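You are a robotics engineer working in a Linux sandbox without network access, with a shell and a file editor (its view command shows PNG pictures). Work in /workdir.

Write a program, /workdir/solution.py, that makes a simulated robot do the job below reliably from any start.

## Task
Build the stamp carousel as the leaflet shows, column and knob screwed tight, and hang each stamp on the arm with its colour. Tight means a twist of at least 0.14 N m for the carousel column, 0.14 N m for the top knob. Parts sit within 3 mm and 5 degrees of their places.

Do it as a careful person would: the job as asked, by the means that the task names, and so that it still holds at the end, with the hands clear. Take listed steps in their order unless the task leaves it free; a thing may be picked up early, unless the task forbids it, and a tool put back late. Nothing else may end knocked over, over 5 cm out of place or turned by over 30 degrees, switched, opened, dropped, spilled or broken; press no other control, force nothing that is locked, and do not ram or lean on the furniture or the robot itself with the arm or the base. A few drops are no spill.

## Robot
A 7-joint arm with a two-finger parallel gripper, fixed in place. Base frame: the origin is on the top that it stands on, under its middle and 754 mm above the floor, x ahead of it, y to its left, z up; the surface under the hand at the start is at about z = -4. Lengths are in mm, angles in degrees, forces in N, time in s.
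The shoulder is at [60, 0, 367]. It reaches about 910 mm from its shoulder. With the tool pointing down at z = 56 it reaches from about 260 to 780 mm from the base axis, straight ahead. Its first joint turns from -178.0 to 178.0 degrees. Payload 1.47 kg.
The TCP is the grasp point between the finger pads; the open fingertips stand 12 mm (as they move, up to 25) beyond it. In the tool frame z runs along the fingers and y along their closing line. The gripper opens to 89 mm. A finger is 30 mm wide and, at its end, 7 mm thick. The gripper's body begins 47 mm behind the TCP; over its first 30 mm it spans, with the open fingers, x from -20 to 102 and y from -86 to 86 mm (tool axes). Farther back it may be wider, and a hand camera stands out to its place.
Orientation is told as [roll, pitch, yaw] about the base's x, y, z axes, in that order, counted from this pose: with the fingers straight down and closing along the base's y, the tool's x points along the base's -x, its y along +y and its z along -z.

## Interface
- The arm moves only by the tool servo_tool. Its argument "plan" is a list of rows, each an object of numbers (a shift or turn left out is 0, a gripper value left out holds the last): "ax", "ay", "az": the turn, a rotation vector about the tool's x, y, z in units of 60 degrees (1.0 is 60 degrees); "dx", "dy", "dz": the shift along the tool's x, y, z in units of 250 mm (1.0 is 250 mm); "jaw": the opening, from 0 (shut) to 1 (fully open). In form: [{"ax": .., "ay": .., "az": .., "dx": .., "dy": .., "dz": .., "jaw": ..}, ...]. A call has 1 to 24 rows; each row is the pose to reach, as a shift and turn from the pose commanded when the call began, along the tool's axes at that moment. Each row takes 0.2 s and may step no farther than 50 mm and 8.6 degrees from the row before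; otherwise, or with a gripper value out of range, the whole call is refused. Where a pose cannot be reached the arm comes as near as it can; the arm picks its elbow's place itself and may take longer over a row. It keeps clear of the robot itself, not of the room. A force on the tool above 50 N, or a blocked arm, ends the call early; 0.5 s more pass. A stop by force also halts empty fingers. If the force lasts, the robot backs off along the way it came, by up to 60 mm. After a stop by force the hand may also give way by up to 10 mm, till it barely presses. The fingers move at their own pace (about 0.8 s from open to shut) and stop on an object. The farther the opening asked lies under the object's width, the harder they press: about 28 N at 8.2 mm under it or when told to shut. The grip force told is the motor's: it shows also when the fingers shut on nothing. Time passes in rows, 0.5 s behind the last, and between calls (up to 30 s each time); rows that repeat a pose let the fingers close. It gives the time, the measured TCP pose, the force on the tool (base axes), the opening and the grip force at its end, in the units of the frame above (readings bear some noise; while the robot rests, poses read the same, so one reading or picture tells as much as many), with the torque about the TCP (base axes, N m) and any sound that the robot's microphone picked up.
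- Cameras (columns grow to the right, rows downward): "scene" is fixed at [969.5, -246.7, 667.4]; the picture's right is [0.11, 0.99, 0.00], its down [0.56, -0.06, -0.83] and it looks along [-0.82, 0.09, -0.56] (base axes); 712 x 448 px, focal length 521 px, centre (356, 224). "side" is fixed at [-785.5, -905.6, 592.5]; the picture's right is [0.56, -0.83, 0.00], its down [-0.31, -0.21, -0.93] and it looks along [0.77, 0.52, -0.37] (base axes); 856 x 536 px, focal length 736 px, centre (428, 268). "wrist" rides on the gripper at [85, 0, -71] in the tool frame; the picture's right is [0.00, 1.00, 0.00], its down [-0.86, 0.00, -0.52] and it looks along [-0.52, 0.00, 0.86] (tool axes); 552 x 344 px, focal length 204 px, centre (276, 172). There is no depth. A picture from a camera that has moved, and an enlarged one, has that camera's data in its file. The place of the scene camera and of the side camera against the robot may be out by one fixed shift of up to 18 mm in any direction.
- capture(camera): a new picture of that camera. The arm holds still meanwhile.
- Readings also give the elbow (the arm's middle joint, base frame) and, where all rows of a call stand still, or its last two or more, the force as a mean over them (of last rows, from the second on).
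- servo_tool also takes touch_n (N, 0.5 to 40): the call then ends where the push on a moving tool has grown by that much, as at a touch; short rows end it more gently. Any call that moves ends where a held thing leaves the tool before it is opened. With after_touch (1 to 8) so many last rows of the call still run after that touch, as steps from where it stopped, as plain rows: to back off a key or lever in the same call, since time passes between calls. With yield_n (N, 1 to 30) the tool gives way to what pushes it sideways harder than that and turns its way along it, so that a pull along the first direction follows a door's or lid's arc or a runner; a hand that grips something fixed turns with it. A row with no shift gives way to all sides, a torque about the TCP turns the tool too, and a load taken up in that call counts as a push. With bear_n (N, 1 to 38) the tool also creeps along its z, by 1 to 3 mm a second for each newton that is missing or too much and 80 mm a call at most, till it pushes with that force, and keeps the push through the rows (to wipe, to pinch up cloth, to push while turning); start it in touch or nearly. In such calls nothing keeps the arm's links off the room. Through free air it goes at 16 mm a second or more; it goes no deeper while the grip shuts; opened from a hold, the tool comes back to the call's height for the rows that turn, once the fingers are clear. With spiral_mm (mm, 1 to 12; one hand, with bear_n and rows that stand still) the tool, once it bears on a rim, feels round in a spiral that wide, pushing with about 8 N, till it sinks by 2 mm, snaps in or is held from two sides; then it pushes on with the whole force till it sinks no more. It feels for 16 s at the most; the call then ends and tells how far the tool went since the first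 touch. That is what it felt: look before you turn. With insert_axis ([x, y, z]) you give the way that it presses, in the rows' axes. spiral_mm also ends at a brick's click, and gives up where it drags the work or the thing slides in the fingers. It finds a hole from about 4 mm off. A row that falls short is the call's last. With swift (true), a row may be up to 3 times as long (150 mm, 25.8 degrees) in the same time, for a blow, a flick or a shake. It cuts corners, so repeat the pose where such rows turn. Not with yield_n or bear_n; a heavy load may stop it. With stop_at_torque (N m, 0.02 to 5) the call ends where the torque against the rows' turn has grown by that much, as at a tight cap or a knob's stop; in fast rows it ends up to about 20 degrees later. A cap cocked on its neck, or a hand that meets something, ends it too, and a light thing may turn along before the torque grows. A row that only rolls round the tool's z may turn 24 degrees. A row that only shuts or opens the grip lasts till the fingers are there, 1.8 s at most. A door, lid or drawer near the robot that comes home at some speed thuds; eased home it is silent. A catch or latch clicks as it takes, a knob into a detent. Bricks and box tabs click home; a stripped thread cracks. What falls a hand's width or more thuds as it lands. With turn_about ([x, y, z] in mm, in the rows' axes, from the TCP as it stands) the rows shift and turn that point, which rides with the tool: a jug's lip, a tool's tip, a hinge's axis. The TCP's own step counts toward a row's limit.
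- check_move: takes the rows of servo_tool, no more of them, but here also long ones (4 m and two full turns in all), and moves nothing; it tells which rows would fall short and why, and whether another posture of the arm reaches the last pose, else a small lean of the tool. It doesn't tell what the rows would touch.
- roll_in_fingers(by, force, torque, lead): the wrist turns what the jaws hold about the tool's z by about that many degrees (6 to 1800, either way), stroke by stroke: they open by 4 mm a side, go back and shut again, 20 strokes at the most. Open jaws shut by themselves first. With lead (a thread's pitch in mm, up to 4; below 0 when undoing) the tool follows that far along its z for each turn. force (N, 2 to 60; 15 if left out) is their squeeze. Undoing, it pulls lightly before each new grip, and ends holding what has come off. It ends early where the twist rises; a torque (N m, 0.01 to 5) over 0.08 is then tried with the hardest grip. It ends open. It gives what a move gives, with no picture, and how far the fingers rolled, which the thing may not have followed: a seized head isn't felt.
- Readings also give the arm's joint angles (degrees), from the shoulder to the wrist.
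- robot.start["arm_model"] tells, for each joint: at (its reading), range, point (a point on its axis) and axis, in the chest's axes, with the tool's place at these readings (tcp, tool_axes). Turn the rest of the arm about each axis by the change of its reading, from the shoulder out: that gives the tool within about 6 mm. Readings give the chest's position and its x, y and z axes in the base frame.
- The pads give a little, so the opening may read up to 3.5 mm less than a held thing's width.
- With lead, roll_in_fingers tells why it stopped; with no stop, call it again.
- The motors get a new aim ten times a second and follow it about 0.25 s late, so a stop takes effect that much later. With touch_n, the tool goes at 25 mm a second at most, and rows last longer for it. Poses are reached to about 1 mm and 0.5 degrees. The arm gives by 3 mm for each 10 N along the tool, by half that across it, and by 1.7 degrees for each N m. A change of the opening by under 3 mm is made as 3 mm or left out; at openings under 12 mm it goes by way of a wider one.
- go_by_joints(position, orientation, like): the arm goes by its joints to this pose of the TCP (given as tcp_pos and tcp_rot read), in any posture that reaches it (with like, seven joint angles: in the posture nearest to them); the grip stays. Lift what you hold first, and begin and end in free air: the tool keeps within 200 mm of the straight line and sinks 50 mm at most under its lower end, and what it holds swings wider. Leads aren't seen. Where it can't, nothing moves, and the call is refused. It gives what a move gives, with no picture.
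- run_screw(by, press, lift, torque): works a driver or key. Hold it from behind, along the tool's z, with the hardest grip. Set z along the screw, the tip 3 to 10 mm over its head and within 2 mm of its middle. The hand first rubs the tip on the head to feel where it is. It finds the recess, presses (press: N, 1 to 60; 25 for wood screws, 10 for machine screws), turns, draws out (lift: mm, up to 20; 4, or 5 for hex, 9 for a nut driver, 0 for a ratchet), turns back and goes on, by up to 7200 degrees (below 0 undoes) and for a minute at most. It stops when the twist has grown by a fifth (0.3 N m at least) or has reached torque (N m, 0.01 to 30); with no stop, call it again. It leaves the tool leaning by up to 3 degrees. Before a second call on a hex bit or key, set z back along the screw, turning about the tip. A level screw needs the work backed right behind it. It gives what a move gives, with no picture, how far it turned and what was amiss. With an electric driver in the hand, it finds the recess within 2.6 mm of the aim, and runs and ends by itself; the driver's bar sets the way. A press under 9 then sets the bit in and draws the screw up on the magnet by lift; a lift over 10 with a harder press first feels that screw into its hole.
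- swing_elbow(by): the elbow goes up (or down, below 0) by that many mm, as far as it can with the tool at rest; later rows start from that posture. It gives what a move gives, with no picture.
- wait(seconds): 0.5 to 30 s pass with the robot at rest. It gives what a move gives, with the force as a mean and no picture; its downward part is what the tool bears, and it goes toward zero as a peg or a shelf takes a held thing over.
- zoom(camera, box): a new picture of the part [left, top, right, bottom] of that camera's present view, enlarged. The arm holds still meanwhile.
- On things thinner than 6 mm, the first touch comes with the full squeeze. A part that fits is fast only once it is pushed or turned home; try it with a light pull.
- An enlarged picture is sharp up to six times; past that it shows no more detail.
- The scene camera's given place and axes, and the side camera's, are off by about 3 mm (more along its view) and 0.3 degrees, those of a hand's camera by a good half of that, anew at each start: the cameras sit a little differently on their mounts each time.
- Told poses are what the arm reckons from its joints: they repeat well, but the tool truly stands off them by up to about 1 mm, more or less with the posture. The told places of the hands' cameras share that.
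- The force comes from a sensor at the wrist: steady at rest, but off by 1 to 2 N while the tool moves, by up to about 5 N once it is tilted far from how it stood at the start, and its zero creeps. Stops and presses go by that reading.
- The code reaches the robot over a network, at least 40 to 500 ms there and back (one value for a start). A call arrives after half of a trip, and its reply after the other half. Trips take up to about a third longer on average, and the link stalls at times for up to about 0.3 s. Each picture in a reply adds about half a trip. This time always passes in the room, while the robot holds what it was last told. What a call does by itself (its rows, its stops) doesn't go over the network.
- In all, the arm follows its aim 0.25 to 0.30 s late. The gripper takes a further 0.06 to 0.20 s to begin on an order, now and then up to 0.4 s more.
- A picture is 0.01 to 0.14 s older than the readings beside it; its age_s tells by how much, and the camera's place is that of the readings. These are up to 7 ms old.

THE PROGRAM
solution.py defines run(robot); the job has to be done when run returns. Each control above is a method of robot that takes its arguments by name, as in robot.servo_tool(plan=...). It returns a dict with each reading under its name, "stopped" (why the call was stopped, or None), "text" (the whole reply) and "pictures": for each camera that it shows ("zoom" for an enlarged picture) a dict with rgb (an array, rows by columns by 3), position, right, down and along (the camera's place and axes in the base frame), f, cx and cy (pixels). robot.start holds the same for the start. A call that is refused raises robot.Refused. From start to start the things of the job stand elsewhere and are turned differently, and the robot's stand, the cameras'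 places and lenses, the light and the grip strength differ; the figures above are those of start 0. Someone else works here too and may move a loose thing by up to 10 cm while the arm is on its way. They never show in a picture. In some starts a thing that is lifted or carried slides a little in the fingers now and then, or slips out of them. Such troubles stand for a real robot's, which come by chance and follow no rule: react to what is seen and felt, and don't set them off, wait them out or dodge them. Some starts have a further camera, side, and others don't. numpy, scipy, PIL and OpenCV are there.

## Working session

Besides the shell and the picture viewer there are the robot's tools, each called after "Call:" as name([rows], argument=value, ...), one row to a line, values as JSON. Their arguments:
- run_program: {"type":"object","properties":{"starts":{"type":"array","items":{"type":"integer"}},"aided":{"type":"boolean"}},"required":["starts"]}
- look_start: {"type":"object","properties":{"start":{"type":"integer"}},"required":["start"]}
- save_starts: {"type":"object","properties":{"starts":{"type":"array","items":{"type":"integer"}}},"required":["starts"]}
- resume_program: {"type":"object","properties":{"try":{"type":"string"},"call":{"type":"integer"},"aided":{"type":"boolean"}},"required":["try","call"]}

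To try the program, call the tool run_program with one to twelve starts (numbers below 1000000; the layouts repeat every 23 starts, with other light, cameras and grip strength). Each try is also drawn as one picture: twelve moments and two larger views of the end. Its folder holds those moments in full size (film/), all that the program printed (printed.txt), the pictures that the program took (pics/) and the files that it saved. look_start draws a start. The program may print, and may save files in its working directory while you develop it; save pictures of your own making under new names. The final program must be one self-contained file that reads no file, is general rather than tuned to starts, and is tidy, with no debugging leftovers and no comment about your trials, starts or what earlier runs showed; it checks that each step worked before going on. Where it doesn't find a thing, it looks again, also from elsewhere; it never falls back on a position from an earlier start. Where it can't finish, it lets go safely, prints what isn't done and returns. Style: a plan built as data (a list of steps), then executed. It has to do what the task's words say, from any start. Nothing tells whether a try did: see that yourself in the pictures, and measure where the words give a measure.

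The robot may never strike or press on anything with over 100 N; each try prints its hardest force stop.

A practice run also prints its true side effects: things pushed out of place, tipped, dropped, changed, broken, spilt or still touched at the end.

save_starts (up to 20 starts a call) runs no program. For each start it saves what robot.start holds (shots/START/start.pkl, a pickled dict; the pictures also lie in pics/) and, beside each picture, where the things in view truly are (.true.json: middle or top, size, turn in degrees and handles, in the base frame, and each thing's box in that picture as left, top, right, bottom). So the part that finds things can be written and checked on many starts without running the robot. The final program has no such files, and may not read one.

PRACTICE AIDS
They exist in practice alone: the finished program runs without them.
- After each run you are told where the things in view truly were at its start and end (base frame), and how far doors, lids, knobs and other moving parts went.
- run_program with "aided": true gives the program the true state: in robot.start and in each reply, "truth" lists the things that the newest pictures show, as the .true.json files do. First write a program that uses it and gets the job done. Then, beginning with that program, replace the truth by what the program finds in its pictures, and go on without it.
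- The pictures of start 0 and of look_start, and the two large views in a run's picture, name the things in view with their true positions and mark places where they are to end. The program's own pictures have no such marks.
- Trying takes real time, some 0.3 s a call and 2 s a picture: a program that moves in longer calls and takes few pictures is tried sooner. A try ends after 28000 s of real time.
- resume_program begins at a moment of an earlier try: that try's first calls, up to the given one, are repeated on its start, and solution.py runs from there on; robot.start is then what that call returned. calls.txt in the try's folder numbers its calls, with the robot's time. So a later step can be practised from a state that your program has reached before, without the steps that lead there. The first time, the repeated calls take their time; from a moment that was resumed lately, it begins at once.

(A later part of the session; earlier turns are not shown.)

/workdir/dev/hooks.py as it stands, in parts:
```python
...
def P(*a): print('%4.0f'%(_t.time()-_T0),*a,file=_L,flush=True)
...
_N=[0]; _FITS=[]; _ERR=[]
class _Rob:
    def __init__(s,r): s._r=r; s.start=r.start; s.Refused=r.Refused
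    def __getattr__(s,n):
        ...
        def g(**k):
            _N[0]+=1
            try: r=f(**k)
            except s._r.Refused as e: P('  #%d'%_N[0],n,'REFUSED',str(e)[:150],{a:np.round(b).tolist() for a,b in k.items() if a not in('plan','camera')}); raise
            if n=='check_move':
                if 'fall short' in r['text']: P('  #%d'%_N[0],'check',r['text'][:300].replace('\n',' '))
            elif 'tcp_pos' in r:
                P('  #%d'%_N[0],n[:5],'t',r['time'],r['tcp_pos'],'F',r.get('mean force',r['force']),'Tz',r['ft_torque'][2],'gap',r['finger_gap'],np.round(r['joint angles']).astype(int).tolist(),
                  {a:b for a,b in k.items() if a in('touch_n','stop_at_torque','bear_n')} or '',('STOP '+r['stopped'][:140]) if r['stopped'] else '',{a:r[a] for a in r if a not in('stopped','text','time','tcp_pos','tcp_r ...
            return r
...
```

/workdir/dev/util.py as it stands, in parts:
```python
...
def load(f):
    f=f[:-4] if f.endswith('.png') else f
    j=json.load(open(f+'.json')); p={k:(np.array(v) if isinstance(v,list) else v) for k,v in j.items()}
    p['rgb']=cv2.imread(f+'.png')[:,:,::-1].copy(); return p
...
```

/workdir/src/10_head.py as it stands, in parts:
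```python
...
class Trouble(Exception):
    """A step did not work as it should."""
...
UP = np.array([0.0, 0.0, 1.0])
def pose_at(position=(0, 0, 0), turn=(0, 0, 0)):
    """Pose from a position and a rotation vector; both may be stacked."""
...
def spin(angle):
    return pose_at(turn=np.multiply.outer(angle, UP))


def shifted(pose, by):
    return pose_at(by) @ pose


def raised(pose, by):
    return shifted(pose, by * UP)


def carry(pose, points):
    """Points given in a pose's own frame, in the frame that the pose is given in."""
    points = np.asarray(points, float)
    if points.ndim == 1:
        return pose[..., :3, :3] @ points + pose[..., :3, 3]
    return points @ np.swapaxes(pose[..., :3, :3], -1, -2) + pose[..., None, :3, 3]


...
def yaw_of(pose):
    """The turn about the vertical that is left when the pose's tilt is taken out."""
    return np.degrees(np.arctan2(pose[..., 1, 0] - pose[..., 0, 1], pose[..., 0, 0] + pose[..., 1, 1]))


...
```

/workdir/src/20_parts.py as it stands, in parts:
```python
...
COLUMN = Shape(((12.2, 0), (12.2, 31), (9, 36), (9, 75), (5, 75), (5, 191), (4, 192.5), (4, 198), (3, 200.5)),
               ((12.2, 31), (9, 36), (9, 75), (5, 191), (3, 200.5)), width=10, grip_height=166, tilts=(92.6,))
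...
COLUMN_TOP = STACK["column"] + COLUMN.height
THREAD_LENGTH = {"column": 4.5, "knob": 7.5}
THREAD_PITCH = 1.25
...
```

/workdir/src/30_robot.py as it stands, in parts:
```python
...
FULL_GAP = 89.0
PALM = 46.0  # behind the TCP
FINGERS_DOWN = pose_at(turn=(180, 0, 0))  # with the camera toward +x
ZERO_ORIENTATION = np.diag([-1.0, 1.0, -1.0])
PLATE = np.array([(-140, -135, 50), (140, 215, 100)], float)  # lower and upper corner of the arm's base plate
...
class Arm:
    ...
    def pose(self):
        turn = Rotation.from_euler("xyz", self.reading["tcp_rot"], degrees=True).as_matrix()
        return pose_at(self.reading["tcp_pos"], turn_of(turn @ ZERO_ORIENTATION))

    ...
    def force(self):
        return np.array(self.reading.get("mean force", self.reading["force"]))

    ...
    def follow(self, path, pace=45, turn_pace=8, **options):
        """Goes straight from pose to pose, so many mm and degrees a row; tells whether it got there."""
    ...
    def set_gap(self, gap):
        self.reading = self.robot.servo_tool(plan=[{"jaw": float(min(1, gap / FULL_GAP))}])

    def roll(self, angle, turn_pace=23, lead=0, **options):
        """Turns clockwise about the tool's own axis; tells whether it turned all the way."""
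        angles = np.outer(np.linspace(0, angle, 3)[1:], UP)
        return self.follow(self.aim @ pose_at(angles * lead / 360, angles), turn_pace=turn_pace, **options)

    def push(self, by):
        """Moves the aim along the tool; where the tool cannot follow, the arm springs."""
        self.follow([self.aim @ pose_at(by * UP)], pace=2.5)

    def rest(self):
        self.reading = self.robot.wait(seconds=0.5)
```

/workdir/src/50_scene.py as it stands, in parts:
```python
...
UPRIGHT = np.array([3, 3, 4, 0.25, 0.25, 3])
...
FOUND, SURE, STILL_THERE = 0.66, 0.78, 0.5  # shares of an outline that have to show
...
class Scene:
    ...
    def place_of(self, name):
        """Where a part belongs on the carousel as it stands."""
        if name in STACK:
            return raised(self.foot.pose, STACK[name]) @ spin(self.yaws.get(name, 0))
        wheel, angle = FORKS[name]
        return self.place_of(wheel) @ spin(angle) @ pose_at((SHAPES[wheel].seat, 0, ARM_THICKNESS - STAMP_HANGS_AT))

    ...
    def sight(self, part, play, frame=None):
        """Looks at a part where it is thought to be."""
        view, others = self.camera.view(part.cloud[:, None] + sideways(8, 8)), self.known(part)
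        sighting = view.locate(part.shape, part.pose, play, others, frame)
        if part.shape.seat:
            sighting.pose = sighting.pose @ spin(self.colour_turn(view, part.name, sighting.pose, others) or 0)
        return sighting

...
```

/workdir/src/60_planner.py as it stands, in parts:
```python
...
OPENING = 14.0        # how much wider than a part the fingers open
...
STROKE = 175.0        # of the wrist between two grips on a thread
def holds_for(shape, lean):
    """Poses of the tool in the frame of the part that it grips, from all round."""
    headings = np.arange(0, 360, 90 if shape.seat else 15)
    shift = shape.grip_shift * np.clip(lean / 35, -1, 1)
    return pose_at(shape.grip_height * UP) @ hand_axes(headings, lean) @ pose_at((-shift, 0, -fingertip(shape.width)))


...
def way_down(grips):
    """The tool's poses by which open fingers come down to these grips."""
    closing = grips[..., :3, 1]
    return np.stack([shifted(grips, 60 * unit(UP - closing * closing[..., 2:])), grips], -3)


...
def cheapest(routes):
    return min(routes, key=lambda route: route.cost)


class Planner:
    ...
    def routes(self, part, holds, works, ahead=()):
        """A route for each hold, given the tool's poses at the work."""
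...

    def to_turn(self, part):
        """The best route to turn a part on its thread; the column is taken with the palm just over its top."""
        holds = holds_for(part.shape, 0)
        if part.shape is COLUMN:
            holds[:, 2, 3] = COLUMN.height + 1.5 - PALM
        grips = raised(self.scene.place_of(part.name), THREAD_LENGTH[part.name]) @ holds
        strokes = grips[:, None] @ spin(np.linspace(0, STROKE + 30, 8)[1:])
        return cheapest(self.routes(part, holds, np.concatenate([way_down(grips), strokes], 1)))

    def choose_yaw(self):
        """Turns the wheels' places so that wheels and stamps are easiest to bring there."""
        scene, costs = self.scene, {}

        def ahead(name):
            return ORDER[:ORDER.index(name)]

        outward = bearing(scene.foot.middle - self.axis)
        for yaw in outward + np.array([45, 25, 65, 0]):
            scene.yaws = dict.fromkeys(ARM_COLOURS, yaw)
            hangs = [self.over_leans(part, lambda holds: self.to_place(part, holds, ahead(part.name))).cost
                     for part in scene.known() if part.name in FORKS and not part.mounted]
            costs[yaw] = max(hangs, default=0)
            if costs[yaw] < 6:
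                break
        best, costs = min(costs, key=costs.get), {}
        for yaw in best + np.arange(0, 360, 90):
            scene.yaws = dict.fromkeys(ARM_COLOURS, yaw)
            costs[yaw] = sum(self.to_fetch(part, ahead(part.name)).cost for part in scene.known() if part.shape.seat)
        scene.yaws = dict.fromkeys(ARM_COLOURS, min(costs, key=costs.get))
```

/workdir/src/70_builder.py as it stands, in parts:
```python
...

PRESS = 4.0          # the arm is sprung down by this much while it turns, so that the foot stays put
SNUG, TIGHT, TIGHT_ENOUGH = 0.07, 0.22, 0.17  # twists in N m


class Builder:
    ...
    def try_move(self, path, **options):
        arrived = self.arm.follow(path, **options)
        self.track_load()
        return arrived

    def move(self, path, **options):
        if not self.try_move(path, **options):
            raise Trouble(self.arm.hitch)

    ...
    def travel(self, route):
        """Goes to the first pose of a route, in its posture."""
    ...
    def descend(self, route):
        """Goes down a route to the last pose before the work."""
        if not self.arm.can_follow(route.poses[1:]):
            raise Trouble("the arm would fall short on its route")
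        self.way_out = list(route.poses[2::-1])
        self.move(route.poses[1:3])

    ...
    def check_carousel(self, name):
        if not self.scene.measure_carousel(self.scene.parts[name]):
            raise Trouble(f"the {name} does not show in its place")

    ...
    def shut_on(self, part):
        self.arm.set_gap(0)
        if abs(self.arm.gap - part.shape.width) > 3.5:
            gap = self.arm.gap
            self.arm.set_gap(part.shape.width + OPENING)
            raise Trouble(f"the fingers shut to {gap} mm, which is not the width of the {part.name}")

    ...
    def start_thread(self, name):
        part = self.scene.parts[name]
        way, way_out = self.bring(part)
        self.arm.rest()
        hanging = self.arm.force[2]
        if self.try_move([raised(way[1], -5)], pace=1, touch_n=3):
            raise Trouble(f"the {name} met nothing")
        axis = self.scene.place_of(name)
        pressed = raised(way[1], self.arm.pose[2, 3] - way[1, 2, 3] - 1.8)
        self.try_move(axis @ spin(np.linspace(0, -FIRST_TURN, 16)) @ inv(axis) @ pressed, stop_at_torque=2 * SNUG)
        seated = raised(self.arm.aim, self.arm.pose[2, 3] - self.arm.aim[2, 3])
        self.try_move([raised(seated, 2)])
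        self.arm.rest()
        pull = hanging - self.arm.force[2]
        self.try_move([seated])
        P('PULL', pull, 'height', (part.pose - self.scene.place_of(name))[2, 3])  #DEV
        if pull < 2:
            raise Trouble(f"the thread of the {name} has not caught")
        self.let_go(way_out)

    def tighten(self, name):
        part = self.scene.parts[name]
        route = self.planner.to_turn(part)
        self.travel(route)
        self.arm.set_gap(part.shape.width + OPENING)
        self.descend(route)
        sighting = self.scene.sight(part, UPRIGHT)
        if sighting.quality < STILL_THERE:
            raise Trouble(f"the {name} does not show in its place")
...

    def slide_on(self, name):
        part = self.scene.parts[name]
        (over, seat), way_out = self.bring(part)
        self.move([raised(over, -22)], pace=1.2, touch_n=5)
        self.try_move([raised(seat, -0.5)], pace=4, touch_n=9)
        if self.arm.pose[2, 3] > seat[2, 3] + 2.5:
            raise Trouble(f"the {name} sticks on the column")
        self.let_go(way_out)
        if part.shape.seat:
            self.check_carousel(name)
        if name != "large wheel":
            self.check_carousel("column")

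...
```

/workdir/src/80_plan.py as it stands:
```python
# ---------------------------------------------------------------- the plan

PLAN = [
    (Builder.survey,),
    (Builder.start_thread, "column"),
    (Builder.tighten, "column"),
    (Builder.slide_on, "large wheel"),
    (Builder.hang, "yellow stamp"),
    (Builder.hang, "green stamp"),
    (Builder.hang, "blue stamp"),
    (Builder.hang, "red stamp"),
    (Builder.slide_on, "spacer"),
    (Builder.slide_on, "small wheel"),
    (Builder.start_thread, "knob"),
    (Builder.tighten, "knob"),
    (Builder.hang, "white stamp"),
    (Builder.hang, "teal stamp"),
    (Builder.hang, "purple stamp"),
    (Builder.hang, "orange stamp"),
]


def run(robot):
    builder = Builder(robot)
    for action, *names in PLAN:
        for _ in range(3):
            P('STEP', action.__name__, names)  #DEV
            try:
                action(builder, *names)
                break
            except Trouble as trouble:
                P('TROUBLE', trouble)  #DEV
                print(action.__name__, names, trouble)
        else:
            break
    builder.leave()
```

```bash
cd /workdir && python - <<'E'
import re
p='src/30_robot.py'; s=open(p).read()
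s=s.replace('''    def push(self, by):
        """Moves the aim along the tool; where the tool cannot follow, the arm springs."""
        self.follow([self.aim @ pose_at(by * UP)], pace=2.5)
''','''    def bear(self, force):
        """Springs the arm against what the hand touches until that pushes back with this force."""
        for _ in range(5):
            excess = self.force - force
            if norm(excess) < 3:
                return
            self.follow([shifted(self.aim, GIVE * np.clip(excess, -12, 12))], pace=2)
''')
s=s.replace('''PALM = 46.0  # behind the TCP
''','''PALM = 46.0  # behind the TCP
GIVE = np.array([0.15, 0.15, 0.3])  # of the arm with the fingers down, in mm for each newton
''')
open(p,'w').write(s)

p='src/60_planner.py'; s=open(p).read()
a=s.index('    def to_turn'); b=s.index('    def choose_yaw')
s=s[:a]+'''    def to_turn(self, part):
        """The best route to turn a part on its thread, at a height that suits the whole thread."""
        holds = holds_for(part.shape, 0)
        if part.shape is COLUMN:
            holds[:, 2, 3] = COLUMN.height + THREAD_LENGTH["column"] + 2 - PALM
        else:
            holds = raised(holds, -2)
        grips = self.scene.place_of(part.name) @ holds
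        strokes = grips[:, None] @ spin(np.linspace(0, STROKE, 7)[1:])
        return cheapest(self.routes(part, holds, np.concatenate([way_down(grips), strokes], 1)))

'''+s[b:]
open(p,'w').write(s)

p='src/70_builder.py'; s=open(p).read()
s=s.replace('''PRESS = 4.0          # the arm is sprung down by this much while it turns, so that the foot stays put
SNUG, TIGHT, TIGHT_ENOUGH = 0.07, 0.22, 0.17  # twists in N m
''','''SNUG, TIGHT, TIGHT_ENOUGH = 0.07, 0.21, 0.17  # twists in N m
''')
a=s.index('    def tighten'); b=s.index('    def slide_on')
s=s[:a]+'''    def swing_back(self, part, start):
        self.arm.set_gap(part.shape.width + OPENING)
        self.arm.roll(30 - (yaw_of(inv(start) @ self.arm.aim) + 30) % 360)
        self.move([start], pace=5)

    def run_down(self, part, start):
        """Turns a part along its thread, stroke by stroke, until it is snug."""
        for _ in range(int(THREAD_LENGTH[part.name] / THREAD_PITCH * 360 / STROKE) + 4):
            self.shut_on(part)
            free = self.arm.roll(STROKE, 8, THREAD_PITCH, stop_at_torque=SNUG)
            self.swing_back(part, start)
            if not free:
                return
        raise Trouble(f"the {part.name} turns without getting snug")

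    def wrench(self, part, start):
        """Twists a snug part while bearing down on it, so that the foot stays put; gives the twist reached."""
        self.arm.rest()
        idle_force, idle_twist, twists = self.arm.force, self.arm.twist, [0]
        if part.shape is COLUMN:
            if self.try_move([raised(start, -14)], pace=0.7, touch_n=3):
                raise Trouble("the palm does not meet the column")
            P('LEVEL', self.scene.level, self.arm.pose[2, 3] + PALM - COLUMN_TOP)  #DEV
            self.arm.bear(idle_force + 10 * UP)
        self.shut_on(part)
        for press in np.linspace(18, 32, 10):
            self.arm.bear(idle_force + press * UP)
            self.arm.roll(3 + 50 * (TIGHT - twists[-1]), 3)
            twists.append(self.arm.twist - idle_twist)
            if twists[-1] >= TIGHT or TIGHT_ENOUGH < twists[-1] <= twists[-2]:
                break
        P('TWIST', twists)  #DEV
        self.arm.roll(-2)
        self.arm.bear(idle_force)
        self.swing_back(part, start)
        return max(twists)

    def tighten(self, name):
        part = self.scene.parts[name]
        route = self.planner.to_turn(part)
        self.travel(route)
        self.arm.set_gap(part.shape.width + OPENING)
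        self.descend(route)
        sighting = self.scene.sight(part, UPRIGHT)
        if sighting.quality < STILL_THERE:
            raise Trouble(f"the {name} does not show in its place")
        start = route.poses[3].copy()
        start[:2, 3] = carry(sighting.pose, part.shape.height * UP)[:2]
        self.move(way_down(start), pace=5, touch_n=8)
        for _ in range(3):
            self.run_down(part, start)
            if self.wrench(part, start) > TIGHT_ENOUGH:
                break
        else:
            raise Trouble(f"the {name} does not get tight")
        self.move([raised(self.arm.aim, 95 if name == "column" else 65)], pace=20)
        self.check_carousel("column" if name == "column" else "small wheel")

'''+s[b:]
s=s.replace(", stop_at_torque=2 * SNUG)",")")
open(p,'w').write(s)

s=open('dev/hooks.py').read()
s=s.replace("{a:r[a] for a in r if a not in(","{a:r[a] for a in r if not a.startswith('stopped') and a not in(")
open('dev/hooks.py','w').write(s)
E
./mk
```

```text
(no output)
```

Call:
run_program(starts=[6])

```text
start 6: the program ran to its end; ended at 282 s after 181 calls; force stops 0; side effects: car big is still touched; picture: runs/018_start6/film.png
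truly, at the start (base frame, mm): carousel foot middle [293.0, -125.0, 5.0], turned -57.0 degrees; spacer tube middle [232.0, 268.0, 39.0], turned -86.0 degrees; round stamp middle [451.0, -172.0, 25.0], turned 117.0 degrees; round stamp middle [236.0, -414.0, 25.0], turned -163.0 degrees; round stamp middle [345.0, -392.0, 25.0], turned -137.0 degrees; round stamp middle [302.0, -295.0, 25.0], turned -164.0 degrees; large wheel middle [251.0, 100.0, 2.0], turned -56.0 degrees; round stamp middle [217.0, -321.0, 25.0], turned -17.0 degrees; round stamp middle [377.0, -553.0, 25.0], turned -102.0 degrees; round stamp middle [376.0, -487.0, 25.0], turned 55.0 degrees; round stamp middle [487.0, -538.0, 25.0], turned -53.0 degrees; small wheel middle [454.0, -329.0, 2.0], turned -35.0 degrees; carousel column middle [172.0, 264.0, 104.0], turned -86.0 degrees; top knob middle [295.0, 360.0, 2.0], turned 116.0 degrees; leaflet middle [477.0, 194.0, 124.0], turned -79.0 degrees; peg board middle [232.0, 268.0, 7.0], turned -86.0 degrees
truly, at the end (base frame, mm): carousel foot middle [293.0, -125.0, 5.0], turned -57.0 degrees; spacer tube middle [231.0, 268.0, 39.0], turned -86.0 degrees; round stamp middle [451.0, -172.0, 25.0], turned 117.0 degrees; round stamp middle [236.0, -414.0, 25.0], turned -163.0 degrees; round stamp middle [345.0, -392.0, 25.0], turned -137.0 degrees; round stamp middle [302.0, -295.0, 25.0], turned -164.0 degrees; large wheel middle [324.0, -132.0, 319.0], turned 17.0 degrees; round stamp middle [217.0, -321.0, 25.0], turned -17.0 degrees; round stamp middle [377.0, -553.0, 25.0], turned -102.0 degrees; round stamp middle [376.0, -487.0, 25.0], turned 55.0 degrees; round stamp middle [487.0, -538.0, 25.0], turned -53.0 degrees; small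 wheel middle [454.0, -329.0, 2.0], turned -35.0 degrees; carousel column middle [293.0, -125.0, 112.0], turned 59.0 degrees; top knob middle [295.0, 360.0, 2.0], turned 116.0 degrees; leaflet middle [477.0, 194.0, 124.0], turned -79.0 degrees
truly, parts that move: neighbouring cable flap turns from 0 (shut) to 105 (open) degrees: 92.1 at the start, 92.1 to 92.1 on the way, 92.1 at the end
slide_on ['large wheel'] stopped in row 14: the force on the tool changed by as much as was asked; the commanded pose now lies on the row's line, as far along as the tool got
slide_on ['large wheel'] the large wheel sticks on the column
slide_on ['large wheel'] stopped in row 19: the force on the tool changed by as much as was asked; the commanded pose now lies on the row's line, as far along as the tool got
```

```bash
cd /workdir && sed -i 's/| cut -c1/| sed "s|\\[[-0-9,]*\\] *||; s|^ *[0-9]* ||; s|servo t [0-9.]* ||" | cut -c1/' lg && grep "TWIST\|LEVEL\|PULL" runs/018_start6/log.txt; ./lg 018_start6 'LEVEL' 75 150
```

```text
  77 PULL 3.0100000000000002 height 2.2667901416448153
 140 LEVEL -8.391009592046043 -9.099999999999994
 148 TWIST [0, 0.22]
LEVEL -8.391009592046043 -9.099999999999994
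#120 [293.3,-125.9,165.3] F [-4.0,2.2,8.7] Tz 0.0 gap 24.0 
#121 [293.4,-125.9,165.3] F [-2.7,1.3,8.0] Tz 0.02 gap 24.0 
#122 [293.2,-126.0,165.2] F [-3.5,2.7,11.2] Tz 0.0 gap 24.0 
#123 [292.9,-126.0,165.3] F [1.0,2.2,6.7] Tz 0.02 gap 24.0 
#124 [293.2,-126.0,165.3] F [-0.6,1.3,9.2] Tz 0.01 gap 24.0 
#125 [292.8,-125.6,165.2] F [-1.3,1.49,10.17] Tz 0.0 gap 9.6 
#126 [292.8,-125.6,165.2] F [-2.5,1.9,15.4] Tz 0.01 gap 9.6 
#127 [292.9,-125.6,165.2] F [-3.8,2.3,18.6] Tz -0.02 gap 9.6 
#128 [292.6,-125.5,165.4] F [-2.0,1.3,17.2] Tz 0.01 gap 9.6 
#129 [292.6,-125.5,165.4] F [-2.6,0.9,16.7] Tz 0.22 gap 9.6 
TWIST [0,0.22]
#130 [292.6,-125.5,165.4] F [-2.2,1.5,16.7] Tz -0.2 gap 9.6 
#131 [292.4,-125.4,165.4] F [2.3,-0.5,5.0] Tz -0.19 gap 9.6 
#132 [292.4,-125.4,165.4] F [0.9,-0.2,4.8] Tz -0.15 gap 9.6 
#133 [292.2,-125.2,165.5] F [3.9,-1.9,-2.3] Tz -0.06 gap 9.6 
#134 [292.4,-125.4,165.4] F [3.2,2.3,1.0] Tz -0.08 gap 9.6 
#135 [292.4,-125.2,165.4] F [2.1,-0.1,2.0] Tz -0.05 gap 9.6 
#136 [292.0,-125.2,165.4] F [1.76,-1.3,2.46] Tz -0.02 gap 24.0 
#137 [291.7,-125.4,165.4] F [0.3,0.2,3.8] Tz -0.06 gap 24.0 
#138 [293.1,-126.3,172.7] F [-0.2,0.4,-0.2] Tz 0.01 gap 24.0 
#139 [292.9,-126.3,267.8] F [0.2,0.4,-0.3] Tz 0.0 gap 24.0 
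fit #140 column q 0.80 [292.92 -124.64 11.28] tilt 0.1 yaw -1.4
STEP slide_on ['large wheel']
route large wheel cost 5.7 lean 30 [2. -14. -2. 131. 24. 82. 49.]
#141 [396.3,-179.2,467.4] F [-0.2,0.3,-0.1] Tz 0.01 gap 24.0 
#142 [396.0,-179.2,467.2] F [-0.25,0.21,0.0] Tz 0.01 gap 88.8 
#143 go_by t 231.1 [383.4,98.3,340.0] F [0.1,0.3,0.2] Tz 0.0 gap 88.8 
fit #144 large wheel q 0.94 [250.07 103.14 -11.2 ] tilt 0.1 yaw -56.1
fit #145 spacer q 0.91 [232.26 269.79 3.45] tilt 0.0 yaw -0.0
#146 [383.7,97.9,340.2] F [0.04,0.23,0.14] Tz 0.01 gap 37.6 
#148 [260.2,93.5,84.8] F [0.1,0.1,0.5] Tz 0.0 gap 37.6 
fit #149 large wheel q 0.91 [250.52 101.03 -10.11] tilt 0.1 yaw -56.3
#150 [256.6,93.6,23.6] F [-0.2,0.5,0.1] Tz 0.0 gap 37.6 {'touch_n': 6} 
#151 [256.5,93.6,23.6] F [-0.16,0.44,0.33] Tz -0.01 gap 22.8 
#152 [256.3,92.9,83.2] F [0.2,0.1,-0.5] Tz -0.01 gap 22.8 
#153 [383.8,97.3,340.2] F [-0.1,0.3,0.2] Tz -0.02 gap 22.8 
#154 go_by t 249.2 [330.5,-129.2,339.9] F [0.1,0.5,-0.4] Tz 0.02 gap 22.8 
fit #155 Lstamp q 0.85 [300.96 -293.18 -10.07] tilt 0.1 yaw 0.2
fit #156 Sstamp q 0.91 [216.25 -319.45 -10.55] tilt 0.1 yaw 0.0
#158 [303.0,-121.1,255.3] F [-0.2,0.4,-0.3] Tz 0.04 gap 22.8 
fit #159 large wheel q 0.88 [294.07 -124.15 222.33] tilt 0.0 yaw 17.1
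HOLD large wheel move at grip (tool) [0.87 -0.04 -0.16] turn [0.18 0.03 0.14] q 0.88
#160 [302.6,-122.1,255.9] F [-0.1,0.5,-0.3] Tz 0.03 gap 22.8 
#161 [302.4,-122.0,241.8] F [-0.5,0.5,-0.3] Tz 0.03 gap 22.8 {'touch_n': 5} STOP row 14: touch
TROUBLE row 14: touch
STEP slide_on ['large wheel']
#162 [330.9,-128.3,340.3] F [-0.2,0.4,-0.6] Tz 0.01 gap 22.8 
#163 go_by t 259.3 [331.7,-129.0,340.5] F [-0.1,0.3,-0.1] Tz 0.01 gap 22.8 
fit #164 Lstamp q 0.85 [300.96 -293.48 -10.46] tilt 0.1 yaw 0.1
fit #165 Sstamp q 0.92 [216.34 -319.38 -10.42] tilt 0.1 yaw 0.0
#167 [300.8,-122.4,255.3] F [0.0,0.5,-0.2] Tz 0.02 gap 22.8 
fit #168 large wheel q 0.89 [291.73 -125.34 221.85] tilt 0.1 yaw 17.2
HOLD large wheel move at grip (tool) [0.01 0.04 -0.03] turn [-0. 0.02 -0.03] q 0.89
#169 [302.0,-122.8,255.4] F [0.0,0.5,-0.2] Tz 0.02 gap 22.8 
#170 [302.0,-121.9,234.3] F [-1.6,-0.1,2.6] Tz 0.01 gap 22.8 {'touch_n': 5} 
#171 [301.3,-121.9,233.6] F [-1.3,0.0,-0.1] Tz 0.01 gap 22.8 {'touch_n': 9} STOP row 3: touch
TROUBLE the large wheel sticks on the column
STEP slide_on ['large wheel']
#172 [331.9,-128.9,340.7] F [-0.1,0.4,-0.4] Tz 0.02 gap 22.8 
#173 go_by t 271.7 [331.4,-130.0,340.4] F [-0.3,0.5,-0.4] Tz 0.03 gap 22.8 
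fit #174 Lstamp q 0.89 [301.04 -293.2 -10.21] tilt 0.1 yaw 0.1
fit #175 Sstamp q 0.94 [216.25 -319.32 -10.55] tilt 0.1 yaw 0.0
#177 [301.9,-120.7,255.1] F [-0.3,0.3,0.0] Tz 0.02 gap 22.8 
fit #178 large wheel q 0.89 [292.83 -124.45 222.03] tilt 0.3 yaw 16.6
HOLD large wheel move at grip (tool) [0.01 -0.06 -0.02] turn [0.03 -0.03 0.04] q 0.89
#179 [301.9,-121.0,255.5] F [-0.1,0.4,-0.1] Tz 0.02 gap 22.8 
#180 [301.8,-122.1,234.7] F [-0.7,0.7,0.5] Tz 0.03 gap 22.8 {'touch_n': 5} STOP row 19: touch
TROUBLE row 19: touch
#181 [331.7,-128.7,340.2] F [-0.4,0.3,-0.2] Tz 0.02 gap 22.8 
END cpu 27.60922726
```

```bash
cd /workdir && python - <<'E'
p='src/30_robot.py'; s=open(p).read()
s=s.replace('''    def rest(self):''','''    def feel_down(self):
        """Feels round on a rim until the load sinks over it, and pushes on downward."""
        self.reading = self.robot.servo_tool(plan=[{}, {}], bear_n=5, spiral_mm=3,
                                             insert_axis=(-self.aim[2, :3]).tolist())
        P('FEEL', self.reading['text'][-420:].replace('\\n', ' | '))  #DEV
        self.aim = self.pose

    def rest(self):''')
open(p,'w').write(s)
p='src/70_builder.py'; s=open(p).read()
s=s.replace('''        self.arm.roll(-2)
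        self.arm.bear(idle_force)
''','''        self.try_move([raised(self.arm.aim, GIVE[2] * press)])
''')
s=s.replace('''        self.move([raised(over, -22)], pace=1.2, touch_n=5)
        self.try_move([raised(seat, -0.5)], pace=4, touch_n=9)
        if self.arm.pose[2, 3] > seat[2, 3] + 2.5:
            raise Trouble(f"the {name} sticks on the column")
''','''        self.try_move([raised(over, -24)], pace=1.2, touch_n=4)
        for _ in range(4):
            if self.arm.hitch:
                self.arm.feel_down()
            self.try_move([raised(self.arm.aim, (seat - self.arm.aim)[2, 3])], pace=4, touch_n=6)
            if self.arm.pose[2, 3] < seat[2, 3] + 3:
                break
        else:
            raise Trouble(f"the {name} sticks on the column")
''')
open(p,'w').write(s)
p='src/80_plan.py'; s=open(p).read()
s=s.replace('''    for action, *names in PLAN:
''','''    for action, *names in PLAN:
        if _skip(builder, (action, *names)): continue  #DEV
''')
open(p,'w').write(s)
s=open('dev/hooks.py').read()
s=s.replace("s._r=r; s.start=r.start;","s._r=r; s.start=_ST['start'] if _ST else r.start;")
s+='''
import os as _os
_ST=_pk.load(open('/workdir/runs/'+_RESUME,'rb')) if _RESUME else None
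def _skip(b,step):
    k=PLAN.index(step); sc=b.scene; c=sc.camera
    if k>=_UNTIL: return True
    if _ST and k<_ST['k']: return True
    if _ST and k==_ST['k']:
        for n,(po,q,m) in _ST['parts'].items(): p=sc.parts[n]; p.pose,p.quality,p.mounted=po,q,m
        sc.yaws,sc.board,c.mount,b.planner.bounds,b.way_out,b.arm.aim,b.arm.reading=_ST['rest']; _N[0]=_ST['n']
    _pk.dump(dict(k=k,n=_N[0],start=b.arm.robot.start,parts={n:(p.pose,p.quality,p.mounted) for n,p in sc.parts.items()},
       rest=(sc.yaws,sc.board,c.mount,b.planner.bounds,b.way_out,b.arm.aim,{a:v for a,v in b.arm.reading.items() if a!='pictures'})),open('s%d.pkl'%k,'wb'))
    P('STATE',k,'call',_N[0])
'''
open('dev/hooks.py','w').write(s)
open('mk','w').write('''# mk [resume-state] [until-step]
(cat src/*.py; echo "_RESUME='$1'; _UNTIL=${2:-99}"; cat dev/hooks.py) > solution.py
python -m pyflakes solution.py 2>/dev/null | head; python -m py_compile solution.py
''')
E
./mk
```

```text
(no output)
```

Call:
run_program(starts=[6])

```text
start 6: the program ran to its end; ended at 982 s after 566 calls; force stops 0; side effects: none; picture: runs/019_start6/film.png
truly, at the start (base frame, mm): carousel foot middle [293.0, -125.0, 5.0], turned -57.0 degrees; spacer tube middle [232.0, 268.0, 39.0], turned -86.0 degrees; round stamp middle [451.0, -172.0, 25.0], turned 117.0 degrees; round stamp middle [236.0, -414.0, 25.0], turned -163.0 degrees; round stamp middle [345.0, -392.0, 25.0], turned -137.0 degrees; round stamp middle [302.0, -295.0, 25.0], turned -164.0 degrees; large wheel middle [251.0, 100.0, 2.0], turned -56.0 degrees; round stamp middle [217.0, -321.0, 25.0], turned -17.0 degrees; round stamp middle [377.0, -553.0, 25.0], turned -102.0 degrees; round stamp middle [376.0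, -487.0, 25.0], turned 55.0 degrees; round stamp middle [487.0, -538.0, 25.0], turned -53.0 degrees; small wheel middle [454.0, -329.0, 2.0], turned -35.0 degrees; carousel column middle [172.0, 264.0, 104.0], turned -86.0 degrees; top knob middle [295.0, 360.0, 2.0], turned 116.0 degrees; leaflet middle [477.0, 194.0, 124.0], turned -79.0 degrees; peg board middle [232.0, 268.0, 7.0], turned -86.0 degrees
truly, at the end (base frame, mm): carousel foot middle [293.0, -127.0, 5.0], turned -59.0 degrees; spacer tube middle [293.0, -127.0, 144.0], turned -174.0 degrees; round stamp middle [356.0, -113.0, 77.0], turned -76.0 degrees; round stamp middle [280.0, -64.0, 77.0], turned -134.0 degrees; round stamp middle [231.0, -140.0, 77.0], turned -172.0 degrees; round stamp middle [307.0, -189.0, 77.0], turned -170.0 degrees; large wheel middle [293.0, -127.0, 97.0], turned 12.0 degrees; round stamp middle [331.0, -117.0, 171.0], turned 39.0 degrees; round stamp middle [284.0, -88.0, 171.0], turned 122.0 degrees; round stamp middle [254.0, -137.0, 171.0], turned 114.0 degrees; round stamp middle [303.0, -165.0, 171.0], turned 39.0 degrees; small wheel middle [293.0, -127.0, 191.0], turned 14.0 degrees; carousel column middle [293.0, -127.0, 112.0], turned 53.0 degrees; top knob middle [293.0, -127.0, 214.0], turned -167.0 degrees; neighbouring cable flap middle [646.0, -268.0, 31.0], turned to 92.1 degrees (shut 0.0, open 105.0)
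truly, parts that move: neighbouring cable flap turns from 0 (shut) to 105 (open) degrees: 92.1 at the start, 92.1 to 92.1 on the way, 92.1 at the end
hang ['red stamp'] the fingers shut to 0.0 mm, which is not the width of the red stamp
```

View /workdir/runs/019_start6/film.png

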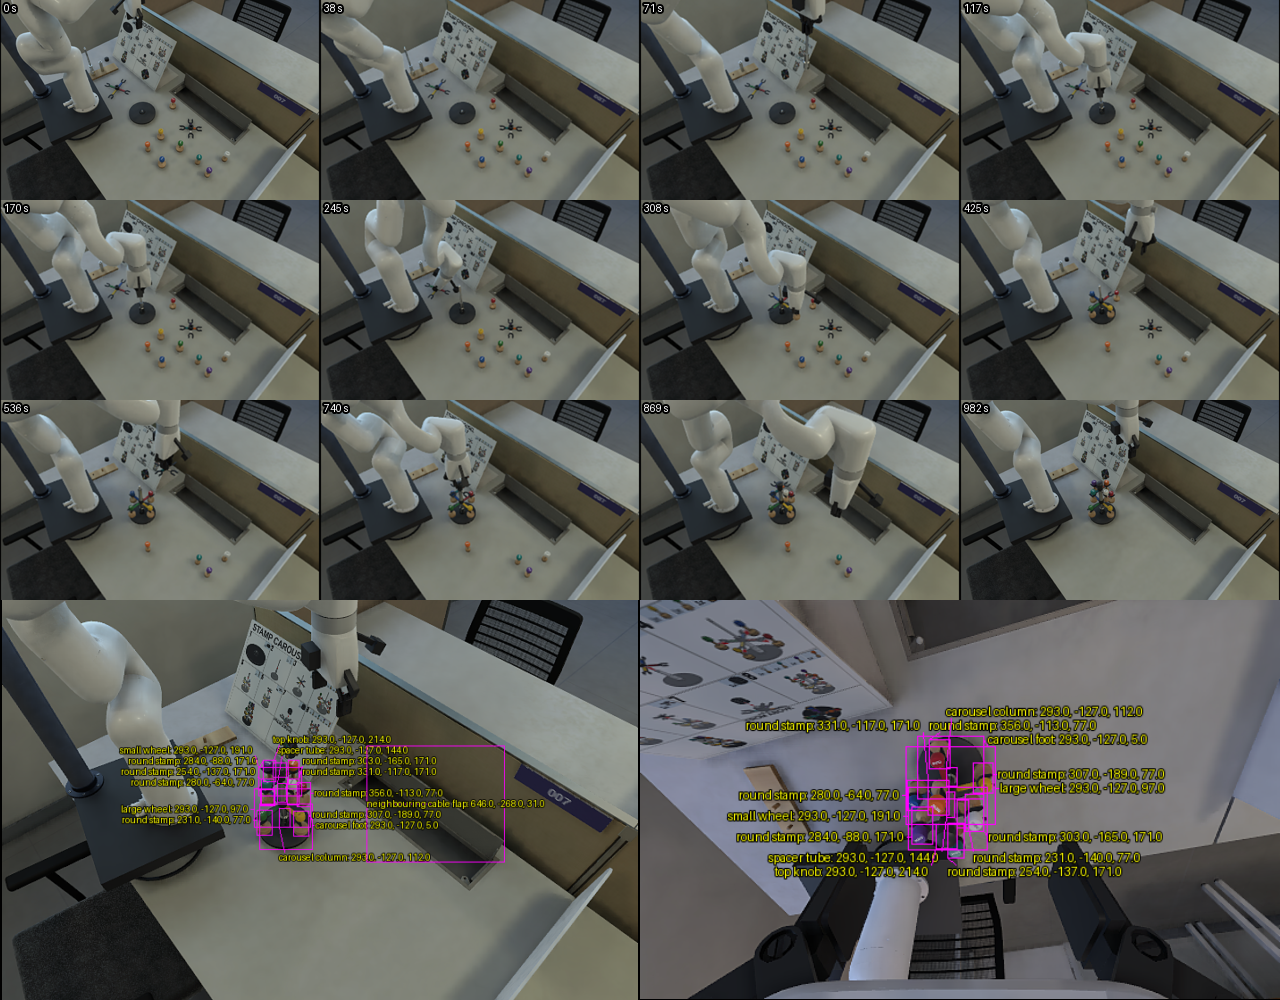

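```bash
cd /workdir; grep "TWIST\|LEVEL\|PULL\|FEEL\|HUNG\|HOLD\|TROUBLE\|STATE\|STOP\|route" runs/019_start6/log.txt | sed 's/  */ /g; s/the force on the tool changed.*/touch/; s/the torque grew.*/torque/; s/gap .*STOP/STOP/' | cut -c1-330 | awk '!/FEEL/{print substr($0,1,150)} /FEEL/{print substr($0,length($0)-260)}'
```

```text
 0 STATE 0 call 0
 54 STATE 1 call 44
 54 route column cost 1.1 lean -0 [ 67. -17. -0. 107. 0. 91. 7.]
 76 HOLD column move at grip (tool) [-0.26 -0.03 0.28] turn [ 0.17 0.19 -0.05] q 0.81
 81 #68 servo t 81.5 [292.9, -124.4, 205.6] F [-0.8, -3.4, -2.6] Tz 0.02 STOP stopped in row 16: touch
 86 PULL 4.609999999999999 height 2.469995508055135
 87 STATE 2 call 74
 87 route column cost 1.2 lean -0 [ 8. -22. -28. 112. -10. 87. -78.]
 145 #114 servo t 195.0 [292.4, -125.4, 172.1] F [0.1, 0.2, -0.1] Tz 0.0 STOP stopped in row 14: torque
 149 #119 servo t 203.8 [292.2, -126.0, 165.5] F [-0.8, 0.8, 1.1] Tz 0.0 STOP stopped in row 14: touch
 149 LEVEL -8.612610528571494 -9.0
 160 TWIST [0, 0.13, 0.19999999999999998, 0.24]
 165 STATE 3 call 139
 165 route large wheel cost 5.7 lean 30 [ 2. -14. -2. 131. 24. 82. 49.]
 186 HOLD large wheel move at grip (tool) [-0.84 -0.01 -0.28] turn [-0.11 0.19 0.12] q 0.88
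 192 #160 servo t 261.8 [303.2, -122.2, 233.6] F [-0.6, 0.1, 0.8] Tz 0.01 STOP stopped in row 20: touch
e: [-0.06, -0.04, 0.02] | finger_gap: 22.8 | gripper_force: 28.2 | joint angles: [-13.9, -0.9, -1.6, 146.8, -17.3, 61.4, -20.5] | elbow: [105.9, -13.1, 660.8] | joints allow a turn about the tool's z of: [190.0, -150.0] | the tool went since the first touch: [-
 206 STATE 4 call 165
 207 route yellow stamp cost 1.6 lean -0 [-51. -18. -0. 126. 0. 72. -6.]
 227 HOLD yellow stamp move at grip (tool) [ 0.93 -0.06 -0.56] turn [-0.14 -0.12 0. ] q 0.84
 235 HUNG yellow stamp 0.8416666666666667 [-0.09 -0.31 -3.42] {'large wheel': np.float64(16.602469541090457), 'small wheel': np.float64(17.03345209139
 235 STATE 5 call 197
 238 route green stamp cost 5.0 lean 10 [-55. 10. 0. 93. 1. 86. 5.]
 259 HOLD green stamp move at grip (tool) [ 0.87 0.02 -0.69] turn [-0.16 -0.26 0.04] q 0.92
 267 HUNG green stamp 0.8181818181818182 [-0.07 -0.12 -2.68] {'large wheel': np.float64(15.962362678957241), 'small wheel': np.float64(17.033452091398
 267 STATE 6 call 226
 269 route blue stamp cost 4.5 lean 10 [-63. -2. 0. 109. -9. 78. -60.]
 286 HOLD blue stamp move at grip (tool) [ 0.62 -0.07 0.15] turn [ 0.35 -0.18 -0.09] q 0.93
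 293 HUNG blue stamp 0.7938931297709924 [0.04 0.32 0.19] {'large wheel': np.float64(14.492493099355729), 'small wheel': np.float64(17.03345209139822)}
 293 STATE 7 call 251
 293 route red stamp cost 2.3 lean -0 [-24. -9. -0. 118. 0. 72. 126.]
 304 TROUBLE the fingers shut to 0.0 mm, which is not the width of the red stamp
 304 route red stamp cost 2.2 lean -0 [-24. -10. -0. 118. 0. 72. 111.]
 311 route red stamp cost 2.2 lean -0 [-13. -19. -0. 127. 0. 72. 106.]
 327 HOLD red stamp move at grip (tool) [ 0.98 -0.3 -1.23] turn [1.28 0.25 0.19] q 0.77
 335 HUNG red stamp 0.8416666666666667 [-0.48 -0.09 -0.81] {'large wheel': np.float64(14.149004420729714), 'small wheel': np.float64(17.03345209139822
 335 STATE 8 call 292
 336 route spacer cost 3.8 lean -0 [ 57. -19. -0. 127. 0. 72. -3.]
 356 HOLD spacer move at grip (tool) [-1.62 -0.02 2.51] turn [-0.3 2.58 0.05] q 0.81
 360 #313 servo t 497.1 [294.9, -127.6, 288.2] F [-0.4, 0.7, 0.2] Tz -0.01 STOP stopped in row 13: touch
rque: [-0.1, -0.01, 0.01] | finger_gap: 17.2 | gripper_force: 28.5 | joint angles: [-3.1, -33.0, -27.6, 163.5, -19.3, 49.7, 16.5] | elbow: [-62.2, -18.0, 638.1] | joints allow a turn about the tool's z of: [220.0, -230.0] | the tool went since the first touch: 
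 383 STATE 9 call 318
 383 route small wheel cost 2.8 lean -0 [-40. 8. 0. 105. 0. 67. 85.]
 401 HOLD small wheel move at grip (tool) [ 0.28 -0.03 0.46] turn [-0.04 -0.12 0.18] q 0.87
 407 #337 servo t 545.9 [293.4, -125.7, 237.0] F [-0.4, 0.7, 0.2] Tz 0.01 STOP stopped in row 20: touch
 418 #338 servo t 552.5 [292.6, -125.1, 222.2] F [-0.87, 1.38, 3.63] Tz 0.01 STOP stopped in row 2: it sank and bears again, or is held from two sides
8, 59.1] | elbow: [-78.1, -5.0, 631.0] | joints allow a turn about the tool's z of: [180.0, -270.0] | the tool went since the first touch: [-1.1, 0.8, -14.5] | chest position: [-0.1, 0.1, 367.0] | chest axes: [[1.0, 0.0, 0.0], [0.0, 1.0, 0.0], [0.0, 0.0, 1.0]] 
 419 #339 servo t 553.7 [292.5, -125.0, 221.6] F [-0.3, 0.7, -0.4] Tz 0.02 STOP stopped in row 2: touch
 430 #340 servo t 560.5 [291.5, -125.7, 214.1] F [-0.44, 1.41, 4.09] Tz 0.02 STOP stopped in row 2: it sank and bears again, or is held from two sides
3, 58.6] | elbow: [-75.0, -4.0, 632.9] | joints allow a turn about the tool's z of: [180.0, -270.0] | the tool went since the first touch: [-1.3, -0.5, -4.8] | chest position: [-0.1, 0.1, 367.0] | chest axes: [[1.0, 0.0, 0.0], [0.0, 1.0, 0.0], [0.0, 0.0, 1.0]] 
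 436 STATE 10 call 345
 437 route knob cost 4.0 lean -0 [ 57. -7. -0. 123. 0. 64. 102.]
 455 HOLD knob move at grip (tool) [ 0.64 -0.06 -1.3 ] turn [ 0.03 -3.71 -0.01] q 0.84
 461 #364 servo t 600.4 [290.7, -126.8, 237.1] F [-0.3, 0.6, 0.1] Tz 0.03 STOP stopped in row 16: touch
 473 PULL 4.54 height 5.249652227713796
 477 STATE 11 call 370
 477 route knob cost 4.2 lean -0 [ 3. -20. -28. 133. -10. 65. -95.]
 690 #435 servo t 782.5 [293.6, -126.6, 231.3] F [1.6, 0.6, 0.6] Tz -0.06 STOP stopped in row 16: torque
 726 TWIST [0, 0.13, 0.14, 0.24]
 739 STATE 12 call 464
 744 route white stamp cost 6.0 lean -0 [-52. 10. 0. 95. 0. 75. 98.]
 765 HOLD white stamp move at grip (tool) [1.13 0.08 0.62] turn [-0.41 -0.73 -0.08] q 0.87
 774 HUNG white stamp 0.651685393258427 [-0.04 -0.07 -2.54] {'large wheel': np.float64(14.149004420729714), 'small wheel': np.float64(13.0689423462037
 774 STATE 13 call 490
 774 route teal stamp cost 2.8 lean -0 [-57. 10. 0. 95. 0. 75. 3.]
 791 HOLD teal stamp move at grip (tool) [ 1.37 -0.01 -2.32] turn [-0.88 -0.57 -0.04] q 0.85
 799 HUNG teal stamp 0.890625 [ 0.42 0.31 -1.93] {'large wheel': np.float64(14.149004420729714), 'small wheel': np.float64(12.193425088913964)}
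 799 STATE 14 call 516
 800 route purple stamp cost 3.9 lean -0 [ -60. 10. 0. 95. 0. 75. -135.]
 817 HOLD purple stamp move at grip (tool) [ 0.47 -0.17 -2.06] turn [ 0.6 -0.1 0.02] q 0.92
 825 HUNG purple stamp 0.890625 [-0.24 -0.09 -0.33] {'large wheel': np.float64(14.149004420729714), 'small wheel': np.float64(11.781162398615894)}
 825 STATE 15 call 540
 825 route orange stamp cost 1.7 lean -0 [-64. -19. -0. 127. 0. 72. -4.]
 842 HOLD orange stamp move at grip (tool) [ 1.99 0.03 -1.43] turn [-0.17 -0.24 -0.01] q 0.83
 851 HUNG orange stamp 0.686046511627907 [-0.84 0.21 -1.54] {'large wheel': np.float64(14.149004420729714), 'small wheel': np.float64(13.4246234460269
```

```bash
cd /workdir && ./lg 019_start6 'STATE 7' 42 120; ./lg 019_start6 '#435 ' 30 100
```

```text
STATE 7 call 251
STEP hang ['red stamp']
route red stamp cost 2.3 lean -0 [-24. -9. -0. 118. 0. 72. 126.]
#252 [404.1,-86.6,384.7] F [-0.1,0.4,0.0] Tz 0.0 gap 37.6 
#253 [404.2,-86.5,384.6] F [-0.09,0.3,0.05] Tz 0.01 gap 88.4 
#254 go_by t 410.0 [454.0,-173.5,385.0] F [-0.1,0.4,0.0] Tz -0.01 gap 88.4 
fit #255 small wheel q 0.95 [454.74 -328.31 -9.91] tilt 0.1 yaw -35.2
fit #256 Lstamp q 0.92 [452.99 -170.53 -13.69] tilt 0.2 yaw 0.0
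#257 [453.9,-173.3,384.9] F [-0.07,0.41,-0.03] Tz -0.01 gap 36.8 
#259 [454.7,-171.9,129.7] F [-0.1,0.4,0.0] Tz 0.0 gap 36.8 
fit #260 Lstamp q 0.82 [451.86 -171.06 -11.37] tilt 0.1 yaw -0.1
#261 [451.7,-170.4,66.7] F [-0.2,0.5,-0.2] Tz 0.0 gap 36.8 {'touch_n': 6} 
#262 [451.7,-170.3,66.7] F [-0.25,0.52,-0.11] Tz 0.0 gap 0.0 
#263 [451.7,-170.3,66.7] F [-0.26,0.5,-0.09] Tz 0.0 gap 36.8 
TROUBLE the fingers shut to 0.0 mm,which is not the width of the red stamp
STEP hang ['red stamp']
route red stamp cost 2.2 lean -0 [-24. -10. -0. 118. 0. 72. 111.]
#264 [454.1,-171.7,385.1] F [-0.3,0.6,0.0] Tz -0.01 gap 36.8 
#265 [454.3,-171.8,384.7] F [-0.32,0.49,-0.02] Tz -0.01 gap 88.4 
#266 go_by t 427.5 [450.9,-171.1,384.9] F [0.0,0.4,0.0] Tz 0.01 gap 88.4 
fit #267 small wheel q 0.91 [455.05 -328.16 -10.19] tilt 0.2 yaw -35.2
fit #268 Lstamp q 0.00 [451.86 -171.06 -11.37] tilt 0.1 yaw -0.1
examine Lstamp [452. -171. -9.]
fit #270 Lstamp q 0.06 [480.17 -155.83 -8.4 ] tilt 0.0 yaw 0.0
fit #270 Sstamp q 0.06 [479.99 -154.96 -8.45] tilt 0.0 yaw -0.0
examine Lstamp [406. -72. -9.]
fit #271 Lstamp q 0.82 [406.11 -80.98 -13.14] tilt 0.1 yaw 0.0
fit #271 Sstamp q 0.38 [407.44 -66.47 -5.68] tilt 0.0 yaw -0.0
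ENTER True ['red stamp']
route red stamp cost 2.2 lean -0 [-13. -19. -0. 127. 0. 72. 106.]
#272 go_by t 431.8 [429.7,-87.9,384.9] F [-0.1,0.1,0.1] Tz 0.01 gap 88.4 
fit #273 Lstamp q 0.92 [405.46 -81.1 -13.14] tilt 0.3 yaw 0.0
#274 [430.0,-88.5,385.0] F [-0.09,0.07,0.06] Tz 0.01 gap 37.6 
#276 [404.6,-81.9,129.1] F [-0.2,0.5,-0.4] Tz 0.0 gap 37.6 
fit #277 Lstamp q 0.78 [404.82 -82.43 -11.29] tilt 0.1 yaw -0.0
#278 [403.8,-81.9,67.6] F [-0.1,0.3,0.0] Tz 0.01 gap 37.6 {'touch_n': 6} 
#279 [403.9,-82.0,67.4] F [-0.22,0.3,-0.07] Tz 0.01 gap 22.8 
#280 [404.5,-82.4,126.5] F [-0.1,0.3,-0.6] Tz 0.01 gap 22.8 
#281 [429.4,-88.0,384.3] F [-0.1,0.6,-0.4] Tz 0.0 gap 22.8 
#282 go_by t 449.0 [423.7,-108.7,384.5] F [0.0,0.5,-0.5] Tz 0.0 gap 22.8 
#284 [391.8,-100.4,135.3] F [0.0,0.6,-0.5] Tz 0.02 gap 22.8 
fit #285 Lstamp q 0.77 [393.06 -99.85 58.17] tilt 1.1 yaw 14.5
#435 [293.6,-126.6,231.3] F [1.6,0.6,0.6] Tz -0.06 gap 27.6 {'stop_at_torque': 0.07} STOP row 16: th
#436 [293.5,-126.5,231.2] F [0.29,0.74,0.07] Tz 0.01 gap 41.6 
#437 [293.6,-126.1,231.2] F [0.0,0.7,-0.2] Tz 0.01 gap 41.6 
#438 [292.3,-126.4,231.5] F [0.1,0.7,-0.1] Tz 0.0 gap 41.6 
#439 wait t 787.7 [292.3,-126.3,231.5] F [0.0,0.77,-0.08] Tz 0.0 gap 41.6 
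#440 [293.1,-126.8,231.6] F [2.11,0.54,-0.09] Tz -0.01 gap 27.6 
#441 [293.5,-126.9,231.6] F [-0.7,1.6,8.7] Tz -0.01 gap 27.6 
#442 [293.6,-127.0,231.6] F [-4.8,3.6,16.3] Tz -0.04 gap 27.6 
#443 [293.5,-127.0,231.6] F [-3.0,2.8,15.5] Tz -0.07 gap 27.6 
#444 [293.4,-127.0,231.6] F [-1.7,2.3,16.5] Tz -0.07 gap 27.6 
#445 [293.7,-126.9,229.7] F [-1.1,1.3,12.5] Tz 0.13 gap 27.6 
#446 [293.7,-126.9,229.7] F [-1.8,1.7,16.7] Tz 0.02 gap 27.6 
#447 [293.8,-126.9,229.7] F [-3.0,2.3,19.2] Tz -0.03 gap 27.6 
#448 [293.8,-126.9,229.6] F [-2.9,2.4,19.0] Tz -0.07 gap 27.6 
#449 [293.6,-126.8,229.6] F [-1.2,1.3,17.9] Tz -0.08 gap 27.6 
#450 wait t 800.3 [293.6,-126.8,229.6] F [-1.18,1.44,17.98] Tz -0.09 gap 27.6 
#451 wait t 801.5 [293.6,-126.8,229.6] F [-1.19,1.41,17.91] Tz -0.1 gap 27.6 
#452 [293.5,-126.9,229.5] F [-1.0,1.4,17.9] Tz 0.14 gap 27.6 
#453 [293.7,-126.8,229.4] F [-2.3,1.4,20.3] Tz 0.13 gap 27.6 
#454 [293.5,-126.9,229.3] F [-1.8,2.0,20.3] Tz 0.24 gap 27.2 
TWIST [0,0.13,0.14,0.24]
#455 [292.9,-126.4,229.5] F [4.8,-1.8,5.4] Tz 0.12 gap 27.2 
#456 wait t 807.6 [292.9,-126.4,229.5] F [4.92,-1.92,5.21] Tz 0.08 gap 27.2 
#457 wait t 808.8 [292.9,-126.4,229.6] F [4.89,-2.01,5.22] Tz 0.03 gap 27.2 
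#458 [293.0,-126.5,229.5] F [0.17,0.65,-0.08] Tz 0.0 gap 42.4 
#459 [290.2,-124.2,225.4] F [0.0,0.7,-0.1] Tz 0.01 gap 42.4 
#460 wait t 812.9 [290.2,-124.2,225.3] F [-0.01,0.71,-0.07] Tz 0.01 gap 42.4 
#461 wait t 814.1 [290.2,-124.2,225.4] F [-0.04,0.71,-0.09] Tz 0.01 gap 42.4 
#462 [292.7,-125.8,231.1] F [-0.1,1.0,-0.2] Tz 0.01 gap 42.4 
#463 [292.1,-125.9,296.4] F [0.0,0.9,-0.4] Tz 0.01 gap 42.4 
```

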